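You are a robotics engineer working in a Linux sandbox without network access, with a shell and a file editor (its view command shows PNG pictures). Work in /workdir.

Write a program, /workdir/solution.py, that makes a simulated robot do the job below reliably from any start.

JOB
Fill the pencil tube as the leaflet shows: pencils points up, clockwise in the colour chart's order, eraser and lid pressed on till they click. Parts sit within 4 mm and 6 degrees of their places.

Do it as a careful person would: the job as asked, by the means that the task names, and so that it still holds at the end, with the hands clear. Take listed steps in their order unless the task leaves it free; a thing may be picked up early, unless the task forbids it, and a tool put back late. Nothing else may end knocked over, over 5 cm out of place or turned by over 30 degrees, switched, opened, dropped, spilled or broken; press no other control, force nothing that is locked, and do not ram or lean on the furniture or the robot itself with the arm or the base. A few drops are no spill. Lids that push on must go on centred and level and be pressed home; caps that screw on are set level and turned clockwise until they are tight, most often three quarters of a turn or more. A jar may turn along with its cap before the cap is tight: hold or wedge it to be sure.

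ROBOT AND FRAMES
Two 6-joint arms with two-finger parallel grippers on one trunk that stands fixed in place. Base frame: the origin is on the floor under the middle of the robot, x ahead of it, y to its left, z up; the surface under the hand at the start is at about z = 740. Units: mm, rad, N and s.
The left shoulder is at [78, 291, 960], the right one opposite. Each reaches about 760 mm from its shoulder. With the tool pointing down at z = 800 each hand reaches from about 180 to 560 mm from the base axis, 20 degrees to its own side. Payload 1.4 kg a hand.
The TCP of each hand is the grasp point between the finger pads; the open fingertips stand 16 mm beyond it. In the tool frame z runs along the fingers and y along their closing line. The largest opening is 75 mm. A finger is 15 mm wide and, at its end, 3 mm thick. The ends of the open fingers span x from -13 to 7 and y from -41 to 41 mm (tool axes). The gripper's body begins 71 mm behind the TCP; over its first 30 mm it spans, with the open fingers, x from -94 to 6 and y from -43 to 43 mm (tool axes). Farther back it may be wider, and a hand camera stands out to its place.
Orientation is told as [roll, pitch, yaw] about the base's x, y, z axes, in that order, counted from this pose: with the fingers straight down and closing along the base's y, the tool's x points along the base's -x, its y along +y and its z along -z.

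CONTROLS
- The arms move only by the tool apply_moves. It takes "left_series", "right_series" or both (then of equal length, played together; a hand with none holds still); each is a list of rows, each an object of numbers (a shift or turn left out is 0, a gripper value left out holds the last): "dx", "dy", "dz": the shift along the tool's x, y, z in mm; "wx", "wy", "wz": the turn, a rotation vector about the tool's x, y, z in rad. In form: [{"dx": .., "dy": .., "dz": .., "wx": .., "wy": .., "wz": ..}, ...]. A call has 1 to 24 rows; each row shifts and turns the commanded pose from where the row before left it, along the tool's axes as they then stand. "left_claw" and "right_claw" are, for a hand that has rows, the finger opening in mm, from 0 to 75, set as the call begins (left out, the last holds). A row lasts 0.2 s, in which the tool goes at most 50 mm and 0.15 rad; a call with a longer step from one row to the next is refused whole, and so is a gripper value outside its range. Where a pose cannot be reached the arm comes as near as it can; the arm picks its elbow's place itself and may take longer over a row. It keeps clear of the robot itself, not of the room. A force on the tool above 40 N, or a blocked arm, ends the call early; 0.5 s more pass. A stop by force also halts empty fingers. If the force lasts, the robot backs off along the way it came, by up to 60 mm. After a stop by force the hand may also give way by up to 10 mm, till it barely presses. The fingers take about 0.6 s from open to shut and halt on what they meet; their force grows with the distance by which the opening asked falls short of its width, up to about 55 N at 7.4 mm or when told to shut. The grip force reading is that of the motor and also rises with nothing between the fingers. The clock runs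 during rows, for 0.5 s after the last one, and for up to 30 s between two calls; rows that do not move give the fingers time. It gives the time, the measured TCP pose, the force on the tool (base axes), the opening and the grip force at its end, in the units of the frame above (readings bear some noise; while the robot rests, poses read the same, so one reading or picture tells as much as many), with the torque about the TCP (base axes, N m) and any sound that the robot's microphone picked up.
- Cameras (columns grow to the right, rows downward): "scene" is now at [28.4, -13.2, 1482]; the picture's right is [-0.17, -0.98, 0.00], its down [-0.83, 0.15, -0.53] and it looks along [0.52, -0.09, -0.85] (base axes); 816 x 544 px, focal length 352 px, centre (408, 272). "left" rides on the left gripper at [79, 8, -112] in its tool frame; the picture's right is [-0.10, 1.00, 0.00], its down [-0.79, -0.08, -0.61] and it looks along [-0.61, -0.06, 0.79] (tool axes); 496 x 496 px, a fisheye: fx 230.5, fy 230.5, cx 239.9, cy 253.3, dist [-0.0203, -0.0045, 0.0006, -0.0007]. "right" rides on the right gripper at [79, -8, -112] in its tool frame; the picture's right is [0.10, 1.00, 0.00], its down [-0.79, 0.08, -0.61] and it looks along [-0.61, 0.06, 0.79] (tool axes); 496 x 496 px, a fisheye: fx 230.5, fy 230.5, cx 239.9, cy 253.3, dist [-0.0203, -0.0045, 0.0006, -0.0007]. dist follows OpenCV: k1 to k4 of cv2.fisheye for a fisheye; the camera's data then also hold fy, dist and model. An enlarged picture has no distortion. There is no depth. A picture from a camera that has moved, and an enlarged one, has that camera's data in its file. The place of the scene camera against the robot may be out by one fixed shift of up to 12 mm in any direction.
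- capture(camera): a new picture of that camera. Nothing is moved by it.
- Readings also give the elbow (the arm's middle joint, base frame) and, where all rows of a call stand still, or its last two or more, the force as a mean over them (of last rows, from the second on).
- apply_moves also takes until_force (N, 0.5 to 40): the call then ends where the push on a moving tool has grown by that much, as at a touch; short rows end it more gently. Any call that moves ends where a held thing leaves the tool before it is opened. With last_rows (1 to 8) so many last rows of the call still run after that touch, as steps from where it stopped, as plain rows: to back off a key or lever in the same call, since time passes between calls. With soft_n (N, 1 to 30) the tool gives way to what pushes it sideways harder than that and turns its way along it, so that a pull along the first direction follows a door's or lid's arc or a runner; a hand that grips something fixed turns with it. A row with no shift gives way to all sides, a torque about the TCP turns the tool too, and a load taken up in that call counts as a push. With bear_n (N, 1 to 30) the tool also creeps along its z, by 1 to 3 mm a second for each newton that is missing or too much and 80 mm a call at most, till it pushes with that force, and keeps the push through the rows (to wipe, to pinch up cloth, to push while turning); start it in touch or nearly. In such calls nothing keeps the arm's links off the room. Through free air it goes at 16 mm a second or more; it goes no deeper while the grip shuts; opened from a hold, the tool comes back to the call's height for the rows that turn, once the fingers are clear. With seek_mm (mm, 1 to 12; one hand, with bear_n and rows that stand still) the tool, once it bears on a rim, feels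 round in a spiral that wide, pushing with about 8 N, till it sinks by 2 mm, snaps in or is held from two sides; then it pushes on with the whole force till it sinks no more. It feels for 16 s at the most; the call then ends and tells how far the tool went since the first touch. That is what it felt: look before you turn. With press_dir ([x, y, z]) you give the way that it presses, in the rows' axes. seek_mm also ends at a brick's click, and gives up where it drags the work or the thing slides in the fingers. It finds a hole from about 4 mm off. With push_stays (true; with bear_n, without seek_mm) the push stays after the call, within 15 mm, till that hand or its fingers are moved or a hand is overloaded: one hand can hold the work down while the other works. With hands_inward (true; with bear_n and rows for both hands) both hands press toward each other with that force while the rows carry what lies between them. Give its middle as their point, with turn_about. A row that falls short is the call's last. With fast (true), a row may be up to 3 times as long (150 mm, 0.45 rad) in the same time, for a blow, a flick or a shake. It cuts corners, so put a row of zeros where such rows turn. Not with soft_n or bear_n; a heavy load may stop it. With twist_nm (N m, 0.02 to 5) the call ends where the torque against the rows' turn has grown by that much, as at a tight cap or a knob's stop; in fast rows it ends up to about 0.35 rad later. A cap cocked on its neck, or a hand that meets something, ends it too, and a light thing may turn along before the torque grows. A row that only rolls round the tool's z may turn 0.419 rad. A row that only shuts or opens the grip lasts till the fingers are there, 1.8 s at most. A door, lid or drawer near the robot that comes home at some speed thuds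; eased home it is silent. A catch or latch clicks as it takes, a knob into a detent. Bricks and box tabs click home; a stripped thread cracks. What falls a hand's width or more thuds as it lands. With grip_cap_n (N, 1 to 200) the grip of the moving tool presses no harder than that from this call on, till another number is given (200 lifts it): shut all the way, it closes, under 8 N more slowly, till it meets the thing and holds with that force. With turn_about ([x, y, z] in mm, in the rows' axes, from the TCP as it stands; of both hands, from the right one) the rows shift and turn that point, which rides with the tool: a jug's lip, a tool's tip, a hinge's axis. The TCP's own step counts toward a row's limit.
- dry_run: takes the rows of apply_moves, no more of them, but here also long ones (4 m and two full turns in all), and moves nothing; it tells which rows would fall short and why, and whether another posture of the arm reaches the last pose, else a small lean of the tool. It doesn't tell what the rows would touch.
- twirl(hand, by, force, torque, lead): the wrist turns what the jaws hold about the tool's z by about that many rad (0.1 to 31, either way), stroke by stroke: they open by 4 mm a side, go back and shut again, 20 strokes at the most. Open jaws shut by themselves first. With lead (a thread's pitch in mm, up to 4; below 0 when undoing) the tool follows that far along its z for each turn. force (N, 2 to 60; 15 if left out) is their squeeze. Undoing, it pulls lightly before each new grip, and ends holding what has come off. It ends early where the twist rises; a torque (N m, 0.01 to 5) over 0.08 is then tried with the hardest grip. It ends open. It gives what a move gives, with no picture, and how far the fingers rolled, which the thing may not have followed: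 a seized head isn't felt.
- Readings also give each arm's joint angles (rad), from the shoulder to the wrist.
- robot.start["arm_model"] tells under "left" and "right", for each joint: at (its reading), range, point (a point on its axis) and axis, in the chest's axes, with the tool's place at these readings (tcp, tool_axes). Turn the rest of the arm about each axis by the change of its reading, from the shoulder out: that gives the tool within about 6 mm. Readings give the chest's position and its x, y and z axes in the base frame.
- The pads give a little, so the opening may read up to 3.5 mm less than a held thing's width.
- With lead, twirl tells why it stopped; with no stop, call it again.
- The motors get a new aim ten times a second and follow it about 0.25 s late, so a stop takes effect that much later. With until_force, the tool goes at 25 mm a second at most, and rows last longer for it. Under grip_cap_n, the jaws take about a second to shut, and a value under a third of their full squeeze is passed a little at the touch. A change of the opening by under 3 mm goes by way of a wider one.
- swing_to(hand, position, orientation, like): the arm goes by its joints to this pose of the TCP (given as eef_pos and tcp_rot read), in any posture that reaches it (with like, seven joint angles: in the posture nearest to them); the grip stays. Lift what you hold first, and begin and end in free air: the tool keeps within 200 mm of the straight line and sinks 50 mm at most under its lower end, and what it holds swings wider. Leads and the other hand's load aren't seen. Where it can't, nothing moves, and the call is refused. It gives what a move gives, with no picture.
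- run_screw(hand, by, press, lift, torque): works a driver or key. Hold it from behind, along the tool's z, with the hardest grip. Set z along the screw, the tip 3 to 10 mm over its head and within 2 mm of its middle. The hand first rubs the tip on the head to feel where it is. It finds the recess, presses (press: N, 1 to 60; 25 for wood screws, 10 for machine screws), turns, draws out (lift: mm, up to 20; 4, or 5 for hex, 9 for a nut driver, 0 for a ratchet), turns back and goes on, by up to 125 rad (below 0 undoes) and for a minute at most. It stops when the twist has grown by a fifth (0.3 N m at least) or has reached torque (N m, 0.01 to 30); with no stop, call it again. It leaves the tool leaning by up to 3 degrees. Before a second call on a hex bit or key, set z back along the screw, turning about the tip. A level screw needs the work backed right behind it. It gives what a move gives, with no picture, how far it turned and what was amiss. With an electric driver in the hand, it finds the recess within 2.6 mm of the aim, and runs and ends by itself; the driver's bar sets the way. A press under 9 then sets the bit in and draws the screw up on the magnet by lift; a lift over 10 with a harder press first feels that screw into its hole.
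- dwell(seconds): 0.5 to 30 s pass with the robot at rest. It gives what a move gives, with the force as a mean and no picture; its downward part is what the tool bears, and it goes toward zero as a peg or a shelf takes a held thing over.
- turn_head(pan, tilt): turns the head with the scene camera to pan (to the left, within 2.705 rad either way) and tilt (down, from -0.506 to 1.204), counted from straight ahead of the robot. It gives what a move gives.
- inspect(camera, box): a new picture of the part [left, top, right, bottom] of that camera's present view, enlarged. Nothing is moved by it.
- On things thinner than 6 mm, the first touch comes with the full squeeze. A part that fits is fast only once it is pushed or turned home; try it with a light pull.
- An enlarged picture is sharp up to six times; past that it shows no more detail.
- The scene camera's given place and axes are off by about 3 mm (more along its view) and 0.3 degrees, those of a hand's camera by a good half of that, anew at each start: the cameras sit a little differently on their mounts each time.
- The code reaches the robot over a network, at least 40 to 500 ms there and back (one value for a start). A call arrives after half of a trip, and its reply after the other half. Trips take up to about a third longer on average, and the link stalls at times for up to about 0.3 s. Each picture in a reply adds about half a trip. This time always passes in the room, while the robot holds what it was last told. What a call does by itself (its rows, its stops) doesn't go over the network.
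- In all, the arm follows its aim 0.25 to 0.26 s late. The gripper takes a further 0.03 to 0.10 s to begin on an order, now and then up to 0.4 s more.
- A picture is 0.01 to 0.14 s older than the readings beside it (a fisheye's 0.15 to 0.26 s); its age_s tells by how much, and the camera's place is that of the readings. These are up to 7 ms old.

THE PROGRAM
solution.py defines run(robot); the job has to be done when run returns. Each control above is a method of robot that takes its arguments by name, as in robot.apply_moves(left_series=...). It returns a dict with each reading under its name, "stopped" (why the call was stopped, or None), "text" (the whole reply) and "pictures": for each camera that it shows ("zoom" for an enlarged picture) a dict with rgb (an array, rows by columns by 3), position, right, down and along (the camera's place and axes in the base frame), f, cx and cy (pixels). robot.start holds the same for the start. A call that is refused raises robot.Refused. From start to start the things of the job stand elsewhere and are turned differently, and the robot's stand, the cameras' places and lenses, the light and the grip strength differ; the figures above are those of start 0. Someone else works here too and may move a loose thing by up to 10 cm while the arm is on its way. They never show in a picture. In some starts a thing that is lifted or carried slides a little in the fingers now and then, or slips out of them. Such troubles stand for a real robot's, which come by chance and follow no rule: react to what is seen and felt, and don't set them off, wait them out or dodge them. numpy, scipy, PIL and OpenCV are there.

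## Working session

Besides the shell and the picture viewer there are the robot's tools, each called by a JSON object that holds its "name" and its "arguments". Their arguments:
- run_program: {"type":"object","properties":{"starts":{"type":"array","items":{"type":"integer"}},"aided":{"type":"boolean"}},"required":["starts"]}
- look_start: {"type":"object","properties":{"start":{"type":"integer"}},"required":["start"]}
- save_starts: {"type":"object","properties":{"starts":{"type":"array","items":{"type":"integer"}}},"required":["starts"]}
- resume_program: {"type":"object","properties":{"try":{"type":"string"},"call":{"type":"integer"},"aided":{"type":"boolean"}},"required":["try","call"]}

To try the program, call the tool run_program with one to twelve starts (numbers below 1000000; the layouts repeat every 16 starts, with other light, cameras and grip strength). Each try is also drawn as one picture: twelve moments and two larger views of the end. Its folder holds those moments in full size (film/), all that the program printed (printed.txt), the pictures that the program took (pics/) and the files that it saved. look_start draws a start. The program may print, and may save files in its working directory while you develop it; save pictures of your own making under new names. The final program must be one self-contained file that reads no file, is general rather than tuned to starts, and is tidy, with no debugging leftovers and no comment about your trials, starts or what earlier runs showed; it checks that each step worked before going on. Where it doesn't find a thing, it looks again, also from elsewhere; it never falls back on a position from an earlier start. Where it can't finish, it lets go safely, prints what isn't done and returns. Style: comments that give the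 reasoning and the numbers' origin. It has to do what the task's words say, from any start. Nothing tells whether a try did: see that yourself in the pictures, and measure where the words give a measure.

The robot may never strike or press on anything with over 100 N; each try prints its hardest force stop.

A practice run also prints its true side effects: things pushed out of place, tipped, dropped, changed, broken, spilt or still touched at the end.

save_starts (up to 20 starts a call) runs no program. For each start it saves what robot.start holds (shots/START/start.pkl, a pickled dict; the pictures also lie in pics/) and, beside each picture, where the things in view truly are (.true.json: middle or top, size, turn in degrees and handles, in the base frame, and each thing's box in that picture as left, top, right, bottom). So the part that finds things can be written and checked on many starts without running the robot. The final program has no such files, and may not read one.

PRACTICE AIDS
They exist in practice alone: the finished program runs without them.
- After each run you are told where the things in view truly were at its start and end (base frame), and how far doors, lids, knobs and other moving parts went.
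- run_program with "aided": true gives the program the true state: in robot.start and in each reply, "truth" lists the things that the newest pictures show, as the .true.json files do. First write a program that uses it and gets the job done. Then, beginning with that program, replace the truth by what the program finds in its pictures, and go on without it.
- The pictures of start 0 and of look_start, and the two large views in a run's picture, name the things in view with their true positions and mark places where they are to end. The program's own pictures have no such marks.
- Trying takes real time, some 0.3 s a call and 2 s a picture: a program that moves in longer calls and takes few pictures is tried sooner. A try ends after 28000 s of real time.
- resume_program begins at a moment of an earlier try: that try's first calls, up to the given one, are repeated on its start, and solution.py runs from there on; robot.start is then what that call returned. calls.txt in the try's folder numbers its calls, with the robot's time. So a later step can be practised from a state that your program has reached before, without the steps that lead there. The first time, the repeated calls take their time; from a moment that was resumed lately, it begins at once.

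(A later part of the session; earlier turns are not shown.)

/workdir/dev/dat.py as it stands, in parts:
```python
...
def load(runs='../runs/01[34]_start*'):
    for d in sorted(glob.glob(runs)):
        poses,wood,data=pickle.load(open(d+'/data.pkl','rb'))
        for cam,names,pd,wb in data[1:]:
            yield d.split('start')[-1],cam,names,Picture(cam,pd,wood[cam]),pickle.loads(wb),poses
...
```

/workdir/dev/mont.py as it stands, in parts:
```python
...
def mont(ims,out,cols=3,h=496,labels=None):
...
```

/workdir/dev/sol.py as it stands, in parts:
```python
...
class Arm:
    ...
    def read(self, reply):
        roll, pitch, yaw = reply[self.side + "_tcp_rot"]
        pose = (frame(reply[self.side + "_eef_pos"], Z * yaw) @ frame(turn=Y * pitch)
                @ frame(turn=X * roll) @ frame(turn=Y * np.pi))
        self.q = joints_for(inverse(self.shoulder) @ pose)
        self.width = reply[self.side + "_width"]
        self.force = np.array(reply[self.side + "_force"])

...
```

```bash
cd /workdir/dev; cat parts/7_job.py; cat h.py; cat ../solution.py
```

```text
# ------------------------------------------------------------------ the job

# base: what a part goes on; seat: the height of its foot there; mouth: the height at which it
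# enters; grip: the height of the pads on it; width: its width there; opening: of the fingers
# around it; squeeze and press: newtons for holding it and for pressing it home.
Part = namedtuple("Part", "base seat mouth grip width opening squeeze press")
PARTS = {"tube": Part("holder", 9.4, 30, 50, 57, 75, 12, 0),
         "insert": Part("tube", 2, 88, 95, 12, 32, 25, 0),
         "eraser": Part("insert", 104, 112, 15, 17, 40, 40, 32),
         "lid": Part("tube", 68, 88, 108, 58.6, 75, 25, 32)}
PENCIL = Part("insert", 2, 79.8, 150, 7, 19, 20, 0)
PENCIL_DEPTH = 34  # any deeper, and the fingers would meet the points of the other pencils
# Where a pencil changes hands (given by the left hand): here all joints have 0.8 rad to spare.
HANDOVER = np.array([460.0, -17, 1000]), unit(np.array([0.113, -0.782, 0.614]))
PAD = np.array([-3.0, 0, 5])  # the middle of the pads in the tool's axes
# How far a part may shift and turn between the pads, in the tool's axes, as it is taken or carried.
SETTLING, SLIP = spread((1.5, 0.4, 1.5), (0.012, 0.03, 0.012)), spread((1.5, 0.1, 1.5), (0.004, 0.03, 0.004))
# How far the tube and the insert can be nudged within their play.
NUDGE = spread((0.4, 0.4, 0.05), (0.005, 0.005, 0.03))


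def gripping(point, heading, tilt):
    """The tool's pose with the middle of its pads at a point."""
    return hand_pose(point, heading, tilt) @ frame(-PAD)


def backed(pose, distance):
    """A tool pose drawn back between the planes of its pads, a little steeper than the fingers."""
    return pose @ frame(-distance * (Z + 0.25 * X))


class Job:
    """The leaflet's steps, each with its checks."""

    def __init__(self, robot):
        self.rig = Rig(robot)
        self.world, self.arms = self.rig.world, list(self.rig.arms.values())
        self.finder = Finder(self.rig)
        self.first_hole = None

    # -- planning

    def ease(self, arm, poses, opening, ignore):
        """Up to 1: how much room an arm has at these poses, in its joints and among the parts."""
        joints = [self.world.joints(arm, pose) for pose in poses]
        room = min(room_left(q) for q in joints)
        if room < 0.08:
            return -1
        obstacles = self.world.obstacles(arm, ignore)
        gap = min(self.world.clearance(arm, q, obstacles, opening, fingertips=False) for q in joints)
        return min(room / 0.35, gap / 20, 1)

    def best_heading(self, arm, point, tilt, rise, opening, ignore, liked):
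        """The roomiest heading for a grip at a point, the nearer to the liked one the better."""
        def merit(heading):
            grip = gripping(point, heading, tilt)
            poses = [grip, backed(grip, 60), shifted(grip, Z * rise)]
            return self.ease(arm, poses, opening, ignore) - 0.25 * abs(wrap(heading - liked))
        headings = bearing(point - arm.shoulder[:3, 3]) + np.linspace(-0.9, 0.9, 13)
        return max((merit(heading), heading) for heading in headings)

    def fitting_heading(self, arm, name, tilt):
        """From which side to fit a part: best across the scene camera's view, for two views."""
        part = PARTS.get(name, PENCIL)
        base = self.world.pose(part.base)[:3, 3]
        liked = bearing(base - self.world.pose("scene")[:3, 3]) - arm.outward * 1.1
        foot = part.mouth - PENCIL_DEPTH if name in PENCILS else part.seat
        rise = self.clear_height(name) + 25 - foot
        return self.best_heading(arm, base + Z * (foot + part.grip), tilt, rise, part.opening,
                                 [name, part.base, *PENCILS], liked)

    def picking_heading(self, arm, name, tilt):
        point = carry(self.world.pose(name), Z * PARTS[name].grip)
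        return self.best_heading(arm, point, tilt, 40, PARTS[name].opening, [name],
                                 bearing(point - arm.shoulder[:3, 3]))

    def clear_height(self, name):
        """The height above its base's foot at which a part clears all that stands in the tube."""
        part = PARTS.get(name, PENCIL)
        return part.mouth if name in PARTS and name != "lid" else 180

    # -- single actions

    def see(self, camera, *names, focus=None):
        """Measure parts; the first one has to be there."""
        if not self.rig.look(camera, names, focus)[names[0]]:
            raise Setback(f"the {camera} camera does not show the {names[0]} where it was")

    def take(self, arm, name, grip, part, turn=0.12):
        """Close in on a part and grip it. grip() gives the tool's pose from the newest estimate."""
        rig, world = self.rig, self.world
        unsure = np.sqrt(np.trace(world.doubt(name, arm.side)[0][:3, :3])) > 8
        arm.opening = part.opening
        rig.travel(arm, self.reach(arm, backed(grip(), 110 if unsure else 65)), **{arm.side + "_claw": part.opening})
        for distance, within in ((60, 6), (24, 2.5), (0, 1.8))[0 if unsure else 1:]:
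            self.see(arm.side, name)
            rig.glide(arm, backed(grip(), distance), PAD, within, turn)
        self.see(arm.side, name)
        rig.glide(arm, grip(), PAD, 2.2, turn)
        rig.claw(arm, 0, part.squeeze)
        if not -5 < arm.width - part.width < 2.5:
            raise Setback(f"the fingers shut to {arm.width:.0f} mm on the {name}")
        arm.holds = name
        pose, tool = world.pose(name), rig.tool(arm)
        at_pads = carry(pose, Z * carry(inverse(pose), carry(tool, PAD))[2])
        centred = shifted(pose, -tool[:3, 1] * carry(inverse(tool), at_pads)[1])
        world.attach(name, arm.side + " tool", centred, SETTLING, tool)

    def reach(self, arm, pose):
        q = self.world.joints(arm, pose)
        if room_left(q) < 0.02:
            raise Setback(f"the {arm.side} arm cannot reach that far")
        return q

    def withdraw(self, arm, opening):
        """Open the fingers, draw them off the part and fold the arm away."""
        arm.holds = None
        self.rig.claw(arm, opening)
        self.rig.glide(arm, backed(self.rig.tool(arm), 48), PAD, 8, stride=20, leg=25)
        self.rig.park(arm)

    def over(self, arm, base, spot, heading):
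        """The tool's pose that holds its part upright with the foot at a spot of the base."""
        foot, tool = self.world.pose(base) @ frame(spot), self.world.relative(arm.side + " tool", arm.holds)
        return foot @ frame(turn=Z * (heading + np.pi / 2 - bearing((foot @ tool)[:3, 1]))) @ tool

    def on_load(self, arm, height=0):
        """The point of the held part's axis at a height above its foot, in the tool's axes."""
        return carry(self.world.relative(arm.holds, arm.side + " tool"), Z * height)

    def gauge(self, arm, base, mouth, cameras, slip):
        """Measure the held part together with its base; gives the foot's place from the mouth."""
        name, world = arm.holds, self.world
        world.loosen(name, slip * SLIP, self.rig.tool(arm))
        others = [base] if base == "holder" else [base, world.parent[base]]
        skin, sunk = SHAPES[name].skin, max(mouth[2] - world.relative(name, base)[2, 3], 0)
        focus = np.vstack([carry(world.pose(name), skin[(skin[:, 2] > sunk - 10) & (skin[:, 2] < sunk + 45)]),
                           carry(world.pose(base), circle(40, 30, 12) if base == "holder" else circle(29, 76, 12))])
        seen = [self.rig.look(camera, [name, *others], focus) for camera in cameras]
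        if not any(view[name] for view in seen):
            raise Setback(f"the {name} is not seen in the hand")
        if not any(view[other] for view in seen for other in others):
            raise Setback(f"the {base} is not where it was")
        return world.relative(name, base)[:3, 3] - mouth

    def approach(self, arm, base, mouth, heading):
        """Carry the held part over a mouth of its base and bring it down to 6 mm above that."""
        rig, name = self.rig, arm.holds
        top = self.clear_height(name) - mouth[2] + 25
        rig.travel(arm, self.reach(arm, self.over(arm, base, mouth + Z * top, heading)))
        self.world.loosen(name, SLIP, rig.tool(arm))
        self.see(arm.side, name)
        self.gauge(arm, base, mouth, ["scene"] if top > 30 else [arm.side], 0)
        if top > 30:  # down between the pencils, in short legs that stay within their 4 mm gaps
            for height, within in ((top - 15, 1.5), (top / 2, 2)):
                rig.glide(arm, self.over(arm, base, mouth + Z * height, heading), self.on_load(arm), within, leg=18)
            self.gauge(arm, base, mouth, [arm.side], 0.1)
        rig.glide(arm, self.over(arm, base, mouth + Z * 6, heading), self.on_load(arm), 2, leg=20)

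    def sink(self, arm, base, mouth, heading, depth, press):
        """Lower the held part into a mouth. False if it lands on the rim or sticks on its way.

        A step that makes no way is followed by a shorter one with more push: aiming far below
        what bears the part would only drive the hand sideways.
        """
        rig, world, name = self.rig, self.world, arm.holds
        clicks, leg, push, unseen = rig.clicks, 4.0, 0, 0
        height = world.relative(name, base)[2, 3] - mouth[2]
        while height > 1 - depth or press:
            goal = self.over(arm, base, mouth + Z * max(height - leg, -depth - 1), heading)
            rig.steer(arm, goal, self.on_load(arm, max(-height, 0)), allowance(0.6), 4, push)
            if press and rig.clicks > clicks:
                return True
            gone = height - (world.relative(name, base)[2, 3] - mouth[2])
            stalled, height, unseen = gone < min(0.3 * leg, 1), height - gone, unseen + gone
            leg, push = (2, push + 2 + push / 3) if stalled else (min(1.6 * leg, 9), push)
            if (stalled and push > 3) or unseen > 25:
                world.loosen(base, NUDGE)
                foot, unseen = self.gauge(arm, base, mouth, [arm.side], 0.5), 0
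                height = foot[2]
                if push > max(press, 9) or (height > -2 and np.hypot(*foot[:2]) > 1.5):
                    return height < 3 - depth and not press
        return True

    def insert(self, arm, base, mouth, heading, depth, press):
        """Line the held part up just above a mouth and sink it, afresh if it does not go in."""
        for _ in range(5):
            self.gauge(arm, base, mouth, [arm.side, "scene"], 0.3)
            self.rig.glide(arm, self.over(arm, base, mouth + Z * 2.5, heading), self.on_load(arm), 0.6, stride=4)
            if self.sink(arm, base, mouth, heading, depth, press):
                return
            self.rig.glide(arm, self.over(arm, base, mouth + Z * 5, heading), self.on_load(arm), 2.5, stride=5, leg=12)
        raise Setback(f"the {arm.holds} does not go home on the {base}")

    def check_seat(self, name, base, seat):
        """With the hands clear, measure that a part sits at its place on its base."""
        world = self.world
        world.attach(name, base, world.pose(base) @ frame(seat, Z * bearing(world.relative(name, base)[:, 0])),
                     spread((1, 1, 5), (0.015, 0.015, 0.1)))
        for other in {base, world.parent[base]} - {None, "holder"}:
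            world.loosen(other, NUDGE)
        self.see("scene", name, base, focus=carry(world.pose(base), np.vstack([SHAPES[base].skin, SHAPES[name].skin + seat])))
        if np.linalg.norm(world.relative(name, base)[:3, 3] - seat) > 3.5:
            raise Setback(f"the {name} does not sit home")

    # -- the steps

    def fit_part(self, name):
        rig, world, part = self.rig, self.world, PARTS[name]
        self.see("scene", name)
        options = [(min(self.picking_heading(arm, name, tilt)[0], self.fitting_heading(arm, name, tilt)[0])
                    - 0.5 * abs(tilt - 0.6), k, tilt)
                   for k, arm in enumerate(self.arms) for tilt in (0.45, 0.6, 0.75, 0.9, 1.05, 1.2)]
        merit, k, tilt = max(options)
        arm = self.arms[k]
        if merit < -0.6:
            raise Setback(f"no arm reaches both the {name} and the {part.base}")
        heading = self.picking_heading(arm, name, tilt)[1]
        self.take(arm, name, lambda: gripping(carry(world.pose(name), Z * part.grip), heading, tilt), part)
        rig.glide(arm, shifted(rig.tool(arm), 35 * Z), PAD, 8)
        heading = self.fitting_heading(arm, name, tilt)[1]
        self.approach(arm, part.base, Z * part.mouth, heading)
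        self.insert(arm, part.base, Z * part.mouth, heading, part.mouth - part.seat, part.press)
        world.attach(name, part.base, world.pose(name), SETTLING)
        self.withdraw(arm, part.opening)
        self.check_seat(name, part.base, Z * part.seat)

    def pencil_grip(self, name, tilt):
        """The grip on a lying pencil: between the racks, 50 mm from its blunt end."""
        pose = self.world.pose(name)
        return gripping(carry(pose, Z * 50), bearing(pose[:3, 2]), tilt)

    def hand_over(self, giver, taker, tilt):
        """Pass a pencil to the other hand, which takes it from above, next to its point."""
        rig, world, name = self.rig, self.world, giver.holds
        origin, axis = (v * [1, giver.outward, 1] for v in HANDOVER)
        held, options = world.relative(giver.side + " tool", name), []
        for spin in np.radians(np.arange(0, 360, 20)):
            pose = along(origin, axis) @ frame(turn=Z * spin)
            for flat in np.radians(np.arange(0, 360, 60)):  # the pads have to meet two flats
                grip = frame(turn=Z * flat) @ gripping(Z * PENCIL.grip, 0, tilt)
                room = min(room_left(world.joints(arm, backed(pose @ tool, distance)))
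                           for arm, tool in ((giver, held), (taker, grip)) for distance in (0, 65))
                options.append((room, pose @ held, grip))
        _, offer, grip = max(options, key=lambda option: option[0])
        rig.travel(giver, self.reach(giver, offer))
        world.loosen(name, SLIP, rig.tool(giver))
        self.see(giver.side, name)
        self.take(taker, name, lambda: world.pose(name) @ grip, PENCIL._replace(opening=30), 0.025)
        self.withdraw(giver, 30)

    def fit_pencil(self, name):
        rig, world = self.rig, self.world
        self.see("scene", name)
        options = []
        for giver, taker in (self.arms, self.arms[::-1]):
            picks = [(self.ease(giver, [grip, backed(grip, 65)], PENCIL.opening, PENCILS) - 0.5 * abs(tilt - 0.6), tilt)
                     for tilt in (0.45, 0.6, 0.75) for grip in [self.pencil_grip(name, tilt)]]
            fits = [(merit - 0.5 * abs(tilt - 0.8), tilt, heading) for tilt in (0.8, 0.95, 1.1, 1.25)
                    for merit, heading in [self.fitting_heading(taker, name, tilt)]]
            options.append((min(max(picks)[0], max(fits)[0]), giver, max(picks)[1], taker, *max(fits)[1:]))
        merit, giver, pick_tilt, taker, tilt, heading = max(options, key=lambda option: option[0])
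        if self.first_hole is None:
            # The last holes, which are the hardest to see, are to face both cameras.
            insert = world.pose("insert")
            open_side = bearing(unit(world.pose("scene")[:2, 3] - insert[:2, 3]) - [np.cos(heading), np.sin(heading)])
            self.first_hole = round((open_side - bearing(insert[:, 0])) / (2 * np.pi / 10) - 0.5)
        hole = HOLES[(self.first_hole - PENCILS.index(name)) % 10]
        self.take(giver, name, lambda: self.pencil_grip(name, pick_tilt), PENCIL, 0.025)
        rig.glide(giver, shifted(rig.tool(giver), 35 * Z), PAD, 8)
        self.hand_over(giver, taker, tilt)
        self.approach(taker, "insert", hole, heading)
        self.insert(taker, "insert", hole, heading, PENCIL_DEPTH, 0)
        seat = hole * [1, 1, 0] + Z * PENCIL.seat
        world.attach(name, "insert", world.pose("insert") @ frame(seat), SETTLING)
        self.withdraw(taker, PENCIL.opening)
        self.check_seat(name, "insert", seat)
"""dev harness"""
import sys,os,time,pickle,json,traceback,zlib
sys.path.insert(0,'/workdir/dev')
import sol
from sol import *
from t1 import draw
NAMES={'round stone holder':'holder','short card tube':'tube','ten-hole insert':'insert','round cap eraser':'eraser','tall clear lid':'lid',**{c+' drawing pencil':c for c in PENCILS}}
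np.set_printoptions(precision=1,suppress=True,linewidth=220)
class Spy:
    def __init__(s,robot,n=0): s.r=robot;s.n=n;s.start=robot.start;s.Refused=robot.Refused;s.truth={};s.wall={}
    def __getattr__(s,k):
        if k.startswith('__'): raise AttributeError(k)
        def call(**a):
            t=time.time();r=getattr(s.r,k)(**a);s.wall[k]=s.wall.get(k,0)+np.array([time.time()-t,1]);s.n+=1;s.last=r
            for p in r.get('pictures',{}).values(): s.data=p
            for t in r.get('truth') or []: s.truth[NAMES.get(t['name'],t['name'])]=t
            return r
        return call
def log(*a): print(*a,file=LOG)
def install(robot,n=0):
    global LOG,SPY
    LOG=open('log.txt','w',buffering=1);os.makedirs('L',exist_ok=True);SPY=spy=Spy(robot,n)
    def wrap_(cls,name,f):
        o=getattr(cls,name);setattr(cls,name,lambda s,*a,**k:f(o,s,*a,**k))
    Q={}
    def fit(o,s,pic,name):
        f=o(s,pic,name);Q[name]=f;Q['pic']=pic;return f
    wrap_(World,'fit',fit)
    def enl(o,s,cam,box):
        p=o(s,cam,box);Q['w']=pickle.dumps(s.world);return p
    wrap_(Rig,'enlarged',enl)
    def save(s,cam,names):
        d=dict(spy.data);d['rgb']=cv2.imencode('.jpg',d['rgb'][:,:,::-1],[1,97])[1]
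        open(f'L/{spy.n:04d}.pkl','wb').write(zlib.compress(pickle.dumps((cam,names,d,s.views[cam].wood,Q['w'],pickle.dumps(s.world))),1))
    def look(o,s,cam,names,*a,**k):
        t=time.process_time();r=o(s,cam,names,*a,**k);save(s,cam,names);w=s.world
        x=' '.join(f"{n}:"+(f"q{Q[n].quality:.2f}/{Q[n].count} d{np.linalg.norm(Q[n].twist[:3]):.1f}" if Q.get(n) else 'hid') for n in names[:4])
        n=names[0];b=PARTS.get(n,PENCIL).base if n!='holder' else None;e=''
        if n in w.parent and w.parent[n] is not None and b in w.parent:
            T=w.relative(n,b);e=f'| {T[:3,3]} lean {(T[:2,2]*1e3).astype(int)} sd {np.sqrt(np.diag(w.doubt(n,b)[0])[:3])}'
        log(f'{spy.n} LOOK {cam} f{spy.data["f"]:.0f} {x} {e}');return r
    wrap_(Rig,'look',look)
    def conf(o,s,name,poses,dev,cam):
        r=o(s,name,poses,dev,cam);save(s.rig,cam,[name]);log(f'{spy.n} CONFIRM {name} {r} q{Q[name] and round(Q[name].quality,2)}',s.world.pose(name)[:3,3] if r else poses[0][:3,3]);return r
    wrap_(Finder,'confirm',conf)
    def extra():
        r=spy.last;return (f" STOP {r['stopped']}" if r['stopped'] else '')+''.join(f' [{k}: {v}]' for k,v in r.items() if not k.startswith(('left_','right_','chest','head','left joints','right joints')) and k not in('stopped','text','time','pictures','truth'))
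    def steer(o,s,arm,goal,point,allowed,stride,push=None):
        m=s.miss(arm,goal,point);f=lambda v,d=1:' '.join(f'{x:.{d}f}' for x in v)
        try: o(s,arm,goal,point,allowed,stride,push)
        finally:
            m2=s.miss(arm,goal,point)
            log(f'{spy.n}  s{arm.side[0]} {allowed[0]} {f(m[:3])} > {f(m2[:3])} r {f(m2[3:]*1e3,0)}',*([f"F {f(arm.force,0)} push {push:.0f} z {s.world.relative(arm.holds,PARTS.get(arm.holds,PENCIL).base)[2,3]:.1f}"] if push is not None else []),extra())
    wrap_(Rig,'steer',steer)
    def travel(o,s,arm,goal,**k):
        try: return o(s,arm,goal,**k)
        finally: log(f'{spy.n} TRAVEL {arm.side} t={spy.last.get("time")} to {s.tool(arm)[:3,3]} room {room_left(goal):.2f} w{arm.width:.1f}',extra())
    wrap_(Rig,'travel',travel)
    def claw(o,s,arm,*a,**k):
        o(s,arm,*a,**k);log(f'{spy.n} CLAW {arm.side} {a} w{arm.width} grip {spy.last[arm.side+"_gripper_force"]} F{arm.force}',extra())
    wrap_(Rig,'claw',claw)
    for nm in('take','approach','insert','sink','withdraw','hand_over','check_seat'):
        def f(o,s,*a,nm=nm,**k):
            ck(s);log(f'{spy.n} == {nm}',*[x for x in a if isinstance(x,(str,float,int))]);return o(s,*a,**k)
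        if hasattr(Job,nm): wrap_(Job,nm,f)
    return spy
def ck(job):
    r=job.rig.robot;job.rig.robot=None
    V={k:(v.rgb,dict(v.__dict__)) for k,v in job.rig.views.items()}
    for v in job.rig.views.values(): v.rgb=None
    open(f'L/ck{SPY.n:04d}.pkl','wb').write(zlib.compress(pickle.dumps(job),1));job.rig.robot=r
    for k,v in job.rig.views.items(): v.rgb=V[k][0]
def restore(robot,run,n):
    spy=install(robot,n);job=pickle.loads(zlib.decompress(open(f'/workdir/runs/{run}/L/ck{n:04d}.pkl','rb').read()));job.rig.robot=spy;return job
import sys
sys.path.insert(0,'/workdir/dev')
import h
from h import *
def run(robot):
    job=Job(install(robot));rig=job.rig;w=job.world;start=int(os.getcwd().split('start')[-1]);t0=time.time()
    steps={2:['eraser','lid'],4:['red','orange'],6:['eraser','red'],8:['lid'],13:['red','orange']}[start]
    try:
        for a in job.arms: rig.park(a)
        rig.robot.capture(camera='scene')
        for n,t in h.SPY.truth.items():
            if n in PENCILS:
                a=np.radians(t['yaw']+90);ax=np.array([np.cos(a),np.sin(a),0]);w.attach(n,None,along(np.array(t['centre'])+Z*.4-87.5*ax,ax,np.cross(Z,ax)),spread((.5,4,6),(.03,.004,.02)))
            elif n in SHAPES: w.attach(n,None,frame([*t['centre'][:2],t['foot_top_z'][0]],Z*np.radians(t['yaw'])),spread((5,5,.3 if n=='holder' else 3),(.003,.003,.1)))
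        rig.look('scene',['holder'])
        for n in('tube','insert',*steps):
            ck(job);log(h.SPY.n,'#####',n);(job.fit_pencil if n in PENCILS else job.fit_part)(n)
    except Exception: log(traceback.format_exc(limit=-2))
    log('wall',time.time()-t0,h.SPY.wall,'cpu',time.process_time())
```

View /workdir/start0/pics/000_scene.png

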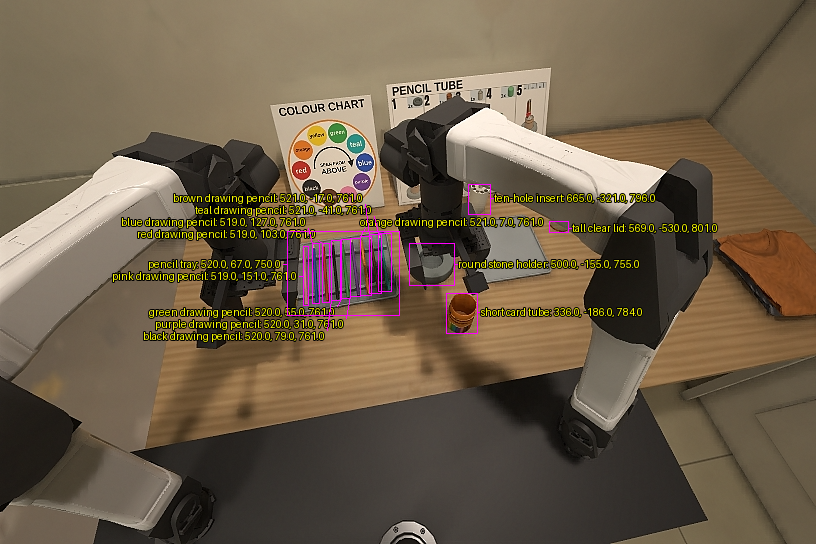

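```bash
cd /workdir; ls runs | tr '\n' ' '; df -h . | tail -1; du -sh runs; cat dev/prof.py; cat dev/show.py; ls runs/017_start13 | head -20; head -c 600 runs/017_start13/calls.txt
```

```text
002_start2 003_start2 004_start2 005_start18 005_start2 006_start18 006_start2 006_start5 007_start2 008_start18 008_start2 008_start34 009_start2 011_start18 011_start2 012_start18 012_start2 013_start2 014_start13 014_start4 014_start6 014_start8 014_start9 015_start2 016_start2 017_start13 017_start2 017_start4 017_start6 017_start8 /dev/vda        252G  2.2G   80G   3% /
669M	runs
from t1 import *
from fit0 import loadpic
import cProfile,pstats
st=pickle.load(open(f'../shots/2/start.pkl','rb'))
arms={k:Arm(k,st) for k in('left','right')};pics={k:Picture(k,v) for k,v in st['pictures'].items()}
for a in arms.values(): a.q=np.array([.9*a.outward,-.35,1.95,.8,0,0])
w=World(arms,pics)
T=[Picture('scene',loadpic(f'../runs/015_start2/pics/{k:03d}_zoom'),pics['scene'].wood) for k in range(3,12)]
mont([p.rgb.astype(np.uint8) for p in T],'../v/a.jpg',3,270)
def f():
    for n in('holder','tube','eraser'): print(n,[(round(a,2),b) for a,b in apart([e for p in T for e in standing_places(w,p,n)],20,3)])
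    for n in('red','black'): print(n,[(round(a,2),b) for a,b,c in apart([e for p in T for e in lying_places(w,p,n,RACK)],15,3)])
cProfile.run('f()','/tmp/p');pstats.Stats('/tmp/p').sort_stats('cumtime').print_stats(16)
from t1 import *
import sys,zlib,glob
def get(run,n):
    cam,names,d,wood,w0,w1=pickle.loads(zlib.decompress(open(glob.glob(f'/workdir/runs/{run}*/L/{n:04d}.pkl')[0],'rb').read()))
    d['rgb']=cv2.imdecode(d['rgb'],1)[:,:,::-1];return cam,names,Picture(cam,d,wood),pickle.loads(w0),pickle.loads(w1)
if __name__=='__main__':
    ims=[];ns=[int(a) for a in sys.argv[2:]]
    for n in ns:
        cam,names,pic,w0,w=get(sys.argv[1],n);im=draw(w,pic,[x for x in names if x in w.parent],scale=2)
        ims.append(im[:,(im.shape[1]-im.shape[0])//2:][:,:im.shape[0]] if len(ns)>2 else im)
    mont(ims,'/workdir/v/a.jpg',3 if len(ns)!=4 else 2,500 if len(ns)>4 else 600,ns)
L
calls.txt
film
film.png
log.txt
pics
printed.txt
solution.py
1 3.5 s apply_moves
2 7.0 s apply_moves
3 7.2 s capture
4 7.4 s inspect
5 8.0 s inspect
6 14.1 s apply_moves
7 14.2 s inspect
8 15.8 s apply_moves
9 17.2 s apply_moves
10 17.4 s inspect
11 19.1 s apply_moves
12 19.2 s inspect
13 20.8 s apply_moves
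14 21.8 s apply_moves
15 22.0 s inspect
16 23.4 s apply_moves
17 26.2 s apply_moves
18 27.7 s apply_moves
19 30.6 s apply_moves
20 30.7 s inspect
21 31.2 s inspect
22 32.6 s apply_moves
23 33.8 s apply_moves
24 34.9 s apply_moves
25 36.0 s apply_moves
26 37.0 s apply_moves
27 37.1 s inspect
28 37.6 s inspect
29 39.0 s apply_moves
30 40.1 s apply_move
```

```bash
cd /workdir/dev; sed -i 's/range(3,12)/range(4,13)/' prof.py; python prof.py 2>&1 | cut -c1-170 | grep -v '^$' | head -30; python - <<'E'
import json,glob
print([t['name'] for t in json.load(open(glob.glob('/workdir/shots/5/pics/*scene.true.json')[0]))] if 0 else open(glob.glob('/workdir/shots/5/pics/*scene*true.json')[0]).read()[:700])
E
cat mont.py
```

```text
holder [(np.float64(0.95), array([ 459.627, -104.047,  743.   ])), (np.float64(0.58), array([478.028, 110.898, 743.   ])), (np.float64(0.56), array([476.465, 138.586, 743
tube [(np.float64(0.92), array([ 557.705, -292.209,  743.   ])), (np.float64(0.73), array([ 605.757, -315.356,  743.   ])), (np.float64(0.68), array([ 534.475, -280.   , 
eraser [(np.float64(0.92), array([ 651.064, -187.278,  743.   ])), (np.float64(0.84), array([ 801.834, -510.853,  743.   ])), (np.float64(0.75), array([ 425.982, -295.53 
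red [(np.float64(0.95), array([515. , 147. , 761.4])), (np.float64(0.89), array([497. , 147. , 761.4])), (np.float64(0.8), array([533. , 147. , 761.4]))]
black [(np.float64(0.77), array([515. , 123. , 761.4])), (np.float64(0.68), array([491. , 123. , 761.4])), (np.float64(0.64), array([542. , 120. , 761.4]))]
Mon Dec 21 17:32:36 2026    /tmp/p
         2792568 function calls (2792397 primitive calls) in 36.134 seconds
   Ordered by: cumulative time
   List reduced from 219 to 16 due to restriction <16>
   ncalls  tottime  percall  cumtime  percall filename:lineno(function)
        1    0.000    0.000   36.134   36.134 {built-in method builtins.exec}
        1    0.000    0.000   36.134   36.134 <string>:1(<module>)
        1    0.007    0.007   36.134   36.134 /workdir/dev/prof.py:10(f)
     1206    1.254    0.001   29.866    0.025 /workdir/dev/sol.py:979(standing_places)
     1194    5.646    0.005   16.700    0.014 /workdir/dev/sol.py:512(scores)
     9579    7.796    0.001    7.796    0.001 /workdir/dev/sol.py:397(project)
     1194    0.128    0.000    6.938    0.006 /workdir/dev/sol.py:270(outline)
   158614    4.499    0.000    6.434    0.000 /workdir/dev/sol.py:277(profile_lines)
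      738    0.523    0.001    4.648    0.006 /workdir/dev/sol.py:1000(lying_places)
      216    0.443    0.002    3.388    0.016 /workdir/dev/sol.py:1004(like)
     1194    0.199    0.000    3.087    0.003 /workdir/dev/sol.py:498(__init__)
     3798    0.015    0.000    2.643    0.001 {method 'clip' of 'numpy.ndarray' objects}
{"time_s": 0.0, "things": [{"name": "round stone holder", "centre": [375.0, -151.0, 755.0], "size": [116.0, 116.0, 30.0], "yaw": 81.0, "tilt": 0, "foot_top_z": [740.0, 770.0], "box": [438, 277, 489, 327]}, {"name": "short card tube", "centre": [606.0, -151.0, 784.0], "size": [57.0, 57.0, 88.0], "yaw": -153.0, "tilt": 0, "foot_top_z": [740.0, 828.0], "box": [441, 197, 451, 211]}, {"name": "ten-hole insert", "centre": [350.0, -323.0, 796.0], "size": [50.0, 50.0, 112.0], "yaw": -129.0, "tilt": 0, "foot_top_z": [740.0, 852.0], "box": [527, 283, 561, 319]}, {"name": "red drawing pencil", "centre": [520.0, 101.0, 761.0], "size": [8.0, 7.0, 175.0], "yaw": -90.0, "tilt": 90, "foot_top_z": [758.0, 76
import sys,cv2,numpy as np
def mont(ims,out,cols=3,h=496,labels=None):
    L=[]
    for i,im in enumerate(ims):
        lab=labels[i] if labels else None
        if isinstance(im,str):
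            lab=lab or im.split('/')[-1];im=cv2.imread(im)
        else: im=np.ascontiguousarray(im[:,:,::-1])
        im=cv2.resize(im,(int(im.shape[1]*h/im.shape[0]),h),interpolation=cv2.INTER_AREA)
        if lab: cv2.putText(im,str(lab),(4,16),0,.5,(0,255,255),1)
        L.append(im)
    R=[np.hstack(L[i:i+cols]) for i in range(0,len(L),cols)]
    w=max(r.shape[1] for r in R)
    cv2.imwrite(out,np.vstack([np.pad(r,((0,0),(0,w-r.shape[1]),(0,0))) for r in R]),[1,90])
if __name__=='__main__':
    mont(sys.argv[3:],'/workdir/v/a.jpg',int(sys.argv[1]),int(sys.argv[2]))
```

```bash
cd /workdir/dev; python - <<'E'
import pickle,cv2,numpy as np,json,glob
from mont import mont
ims=[];L=[]
for s in list(range(0,32)):
    T=json.load(open(glob.glob(f'/workdir/shots/{s}/pics/*scene*true.json')[0]))['things']
    c=[t for t in T if 'chart' in t['name']]
    im=pickle.load(open(f'/workdir/shots/{s}/start.pkl','rb'))['pictures']['scene']['rgb']
    if s==0: print([t['name'] for t in T])
    if c: l,t,r,b=c[0]['box']; x=(l+r)//2;y=(t+b)//2
    else:
        # the chart's yellow and teal discs
        hsv=cv2.cvtColor(im,cv2.COLOR_RGB2HSV)[:230]; m=((hsv[...,0]>24)&(hsv[...,0]<34)&(hsv[...,1]>150)&(hsv[...,2]>120)).astype(np.float32)
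        m=cv2.blur(m,(11,11));y,x=np.unravel_index(m.argmax(),m.shape);y+=25;x+=12
    p=np.pad(im,((100,100),(100,100),(0,0)));ims.append(p[y+45:y+155,x+45:x+155]);L.append(s)
mont(ims,'/workdir/v/a.jpg',8,170,L)
E
```

```text
['round stone holder', 'short card tube', 'ten-hole insert', 'red drawing pencil', 'orange drawing pencil', 'yellow drawing pencil', 'green drawing pencil', 'teal drawing pencil', 'blue drawing pencil', 'purple drawing pencil', 'pink drawing pencil', 'brown drawing pencil', 'black drawing pencil', 'round cap eraser', 'tall clear lid', 'pencil tray']
```

View /workdir/v/a.jpg

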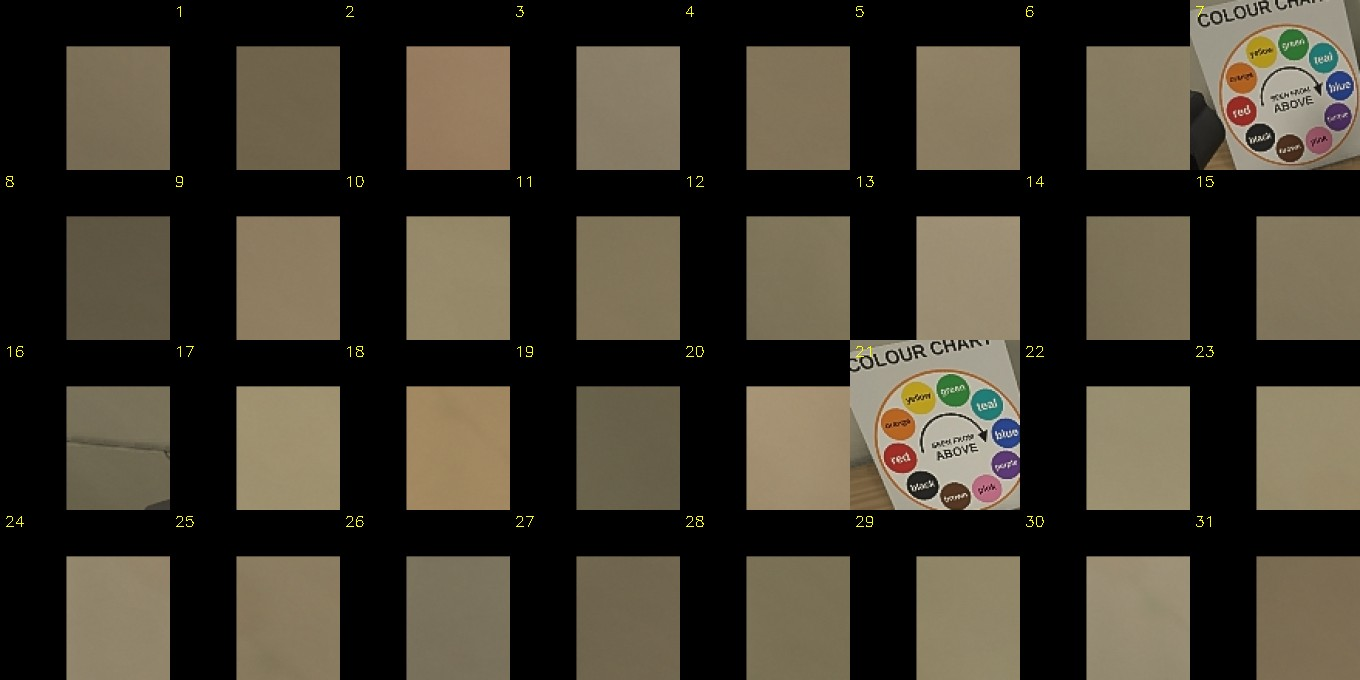

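```bash
cd /workdir/dev; python - <<'E'
import pickle,cv2,numpy as np
from mont import mont
ims=[];L=[]
for s in list(range(0,32)):
    im=pickle.load(open(f'/workdir/shots/{s}/start.pkl','rb'))['pictures']['scene']['rgb']
    f=im[:300].astype(np.float32)+8;r,g,b=f[...,0],f[...,1],f[...,2]
    k=lambda m:cv2.blur(m.astype(np.float32),(7,7))
    gr=k((g>1.35*r)&(g>1.3*b));ye=k((g>2.2*b)&(g>0.72*r)&(r>g))
    m=gr*cv2.dilate(ye,np.ones((45,45)));y,x=np.unravel_index(m.argmax(),m.shape);y+=32
    p=np.pad(im,((100,100),(100,100),(0,0)));ims.append(p[y+48:y+152,x+48:x+152]);L.append(s)
mont(ims,'/workdir/v/a.jpg',8,140,L)
E
```

```text
(no output)
```

View /workdir/v/a.jpg

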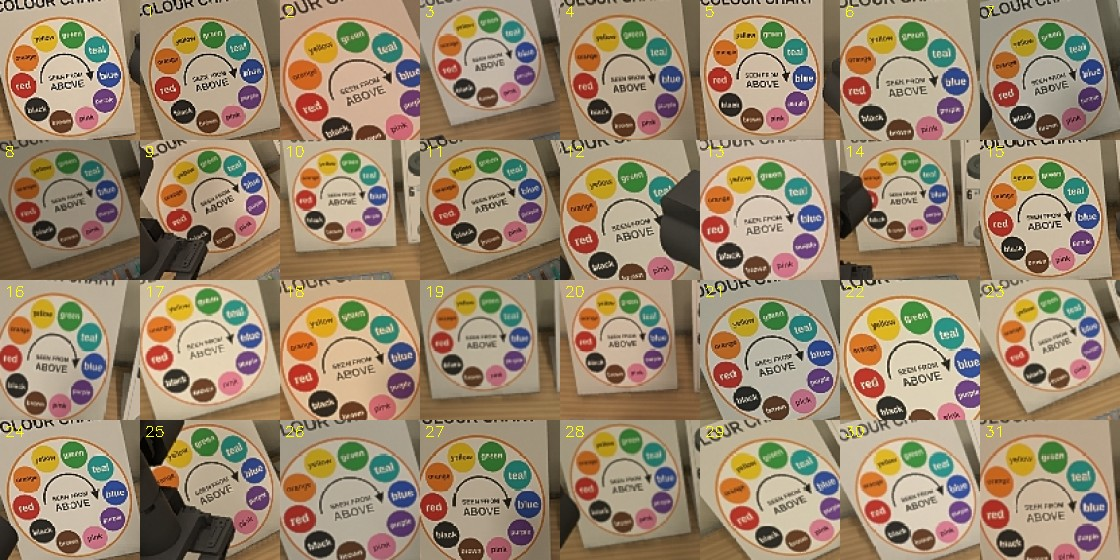

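```bash
cd /workdir/dev; seg(){ awk -v a=$2 -v b=$3 '$1+0>=a && $1+0<=b' $1/log.txt | cut -c1-150; }; seg ../runs/017_start13 100 190 | grep -v ' s[lr] ' | head -70
```

```text
100 TRAVEL right t=131.7 to [ 394.7 -206.  1141.4] room 0.91 w29.9 
101 LOOK right f352 red:q0.87/46 d2.7 | [-110.3  185.8  247.7] lean [-151 -770] sd [2.8 3.  2.7]
104 LOOK right f359 red:q0.93/44 d2.7 | [-109.7  185.8  248.1] lean [-150 -770] sd [2.7 2.8 2.6]
107 LOOK right f326 red:q0.93/45 d0.8 | [-110.6  185.7  247.8] lean [-154 -768] sd [2.7 2.7 2.6]
109 LOOK right f302 red:q0.92/45 d1.3 | [-110.4  185.8  248.3] lean [-153 -769] sd [2.6 2.7 2.6]
110 CLAW right (0, 20) w6.4 grip 37.4 F[-3.9 -2.1 -0.9] 
110 == withdraw 30
111 CLAW left (30,) w29.5 grip 0.1 F[ 4.2 -2.7 -0.2] 
114 TRAVEL left t=151.9 to [ 246.1  536.7 1038.3] room 0.74 w29.5 
114 == approach insert 0.858645787038355
115 TRAVEL right t=155.4 to [ 602.1 -150.2 1113.7] room 0.65 w6.4 
116 LOOK right f226 red:q0.93/35 d1.3 | [-16.5  11.3 209.3] lean [ 6 -1] sd [3.  3.5 2.1]
117 LOOK scene f2402 red:q1.00/20 d0.7 insert:q0.82/97 d0.7 tube:q0.86/132 d0.2 | [-16.3  10.9 209.9] lean [ 0 -5] sd [2.  0.6 1.7]
125 LOOK right f477 red:q0.94/16 d0.1 insert:q0.91/36 d4.5 tube:q0.53/28 d1.2 | [-16.6   9.  141.9] lean [15  2] sd [0.7 1.  1. ]
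130 == insert insert 0.858645787038355 34 0
131 LOOK right f441 red:q0.93/16 d0.1 insert:q0.82/90 d2.3 tube:q0.80/79 d0.8 | [-15.2  11.5  86.2] lean [-1  1] sd [0.5 0.8 0.8]
132 LOOK scene f2402 red:q1.00/32 d0.5 insert:q0.82/78 d0.1 tube:q0.89/133 d0.2 | [-15.5  11.3  86.4] lean [-2  0] sd [0.3 0.3 0.4]
133 == sink insert 0.858645787038355 34 0
139 LOOK right f490 red:q1.00/10 d0.1 insert:q0.84/87 d1.3 tube:q0.84/113 d0.6 | [-15.3  10.8  53.4] lean [11 -3] sd [1.1 2.  0.8]
140 == withdraw 19
141 CLAW right (19,) w18.4 grip 0.1 F[2.1 0.6 2.2] 
145 TRAVEL right t=190.2 to [ 249.3 -531.8 1049.7] room 0.74 w18.4 
145 == check_seat red insert
146 LOOK scene f2402 red:q0.94/36 d1.5 insert:q0.81/80 d0.2 | [-15.2  10.6   3.3] lean [0 0] sd [0.8 0.6 2.3]
146 ##### orange
147 LOOK scene f2402 orange:q0.94/58 d2.7 
147 == take orange 0.025
148 TRAVEL left t=196.6 to [435.4   3.4 869.3] room 1.00 w18.5 
149 LOOK left f777 orange:q0.89/58 d2.6 
152 LOOK left f846 orange:q0.94/58 d1.1 
155 LOOK left f921 orange:q0.91/58 d1.6 
158 LOOK left f1018 orange:q0.57/56 d1.2 
159 CLAW left (0, 20) w7.0 grip 25.0 F[-4.6  3.4  1.3] 
160 == hand_over 1.1
161 TRAVEL left t=213.2 to [ 464.2  -53.  1034.6] room 1.09 w7.0 
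162 LOOK left f840 orange:q0.68/21 d1.0 | [-108.8  180.8  249.8] lean [-158 -769] sd [2.7 3.2 3.3]
162 == take orange 0.025
163 TRAVEL right t=217.4 to [ 390.9 -204.9 1146.8] room 0.95 w29.5 
164 LOOK right f391 orange:q0.77/47 d3.9 | [-107.5  182.7  248.2] lean [-158 -768] sd [2.2 2.6 2.5]
167 LOOK right f363 orange:q0.76/44 d3.0 | [-105.7  182.9  248. ] lean [-153 -769] sd [2.1 2.4 2.4]
169 LOOK right f326 orange:q0.78/43 d2.6 | [-106.6  182.9  248.6] lean [-159 -768] sd [2.1 2.3 2.4]
171 LOOK right f297 orange:q0.86/45 d1.6 | [-107.1  183.   248.7] lean [-161 -767] sd [2.1 2.3 2.4]
172 CLAW right (0, 20) w6.4 grip 40.2 F[-3.3 -2.1  0. ] 
172 == withdraw 30
173 CLAW left (30,) w29.9 grip 0.0 F[ 4.7 -3.7  0.3] 
176 TRAVEL left t=236.7 to [ 247.4  536.7 1036.7] room 0.74 w29.9 
176 == approach insert 0.8574940001167921
177 TRAVEL right t=240.2 to [ 606.4 -140.  1117.2] room 0.57 w6.2 
178 LOOK right f224 orange:q0.92/36 d2.3 | [ -9.4  17.7 213.7] lean [1 6] sd [2.6 3.5 2.1]
179 LOOK scene f2402 orange:q1.00/20 d2.0 insert:q0.82/81 d0.1 tube:q0.89/132 d0.2 | [ -9.2  15.8 214.1] lean [-4  4] sd [1.9 0.6 1.6]
187 LOOK right f721 orange:hid insert:hid tube:hid | [ -5.2  18.9 141.8] lean [ 2 -3] sd [2.2 2.  1.9]
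```

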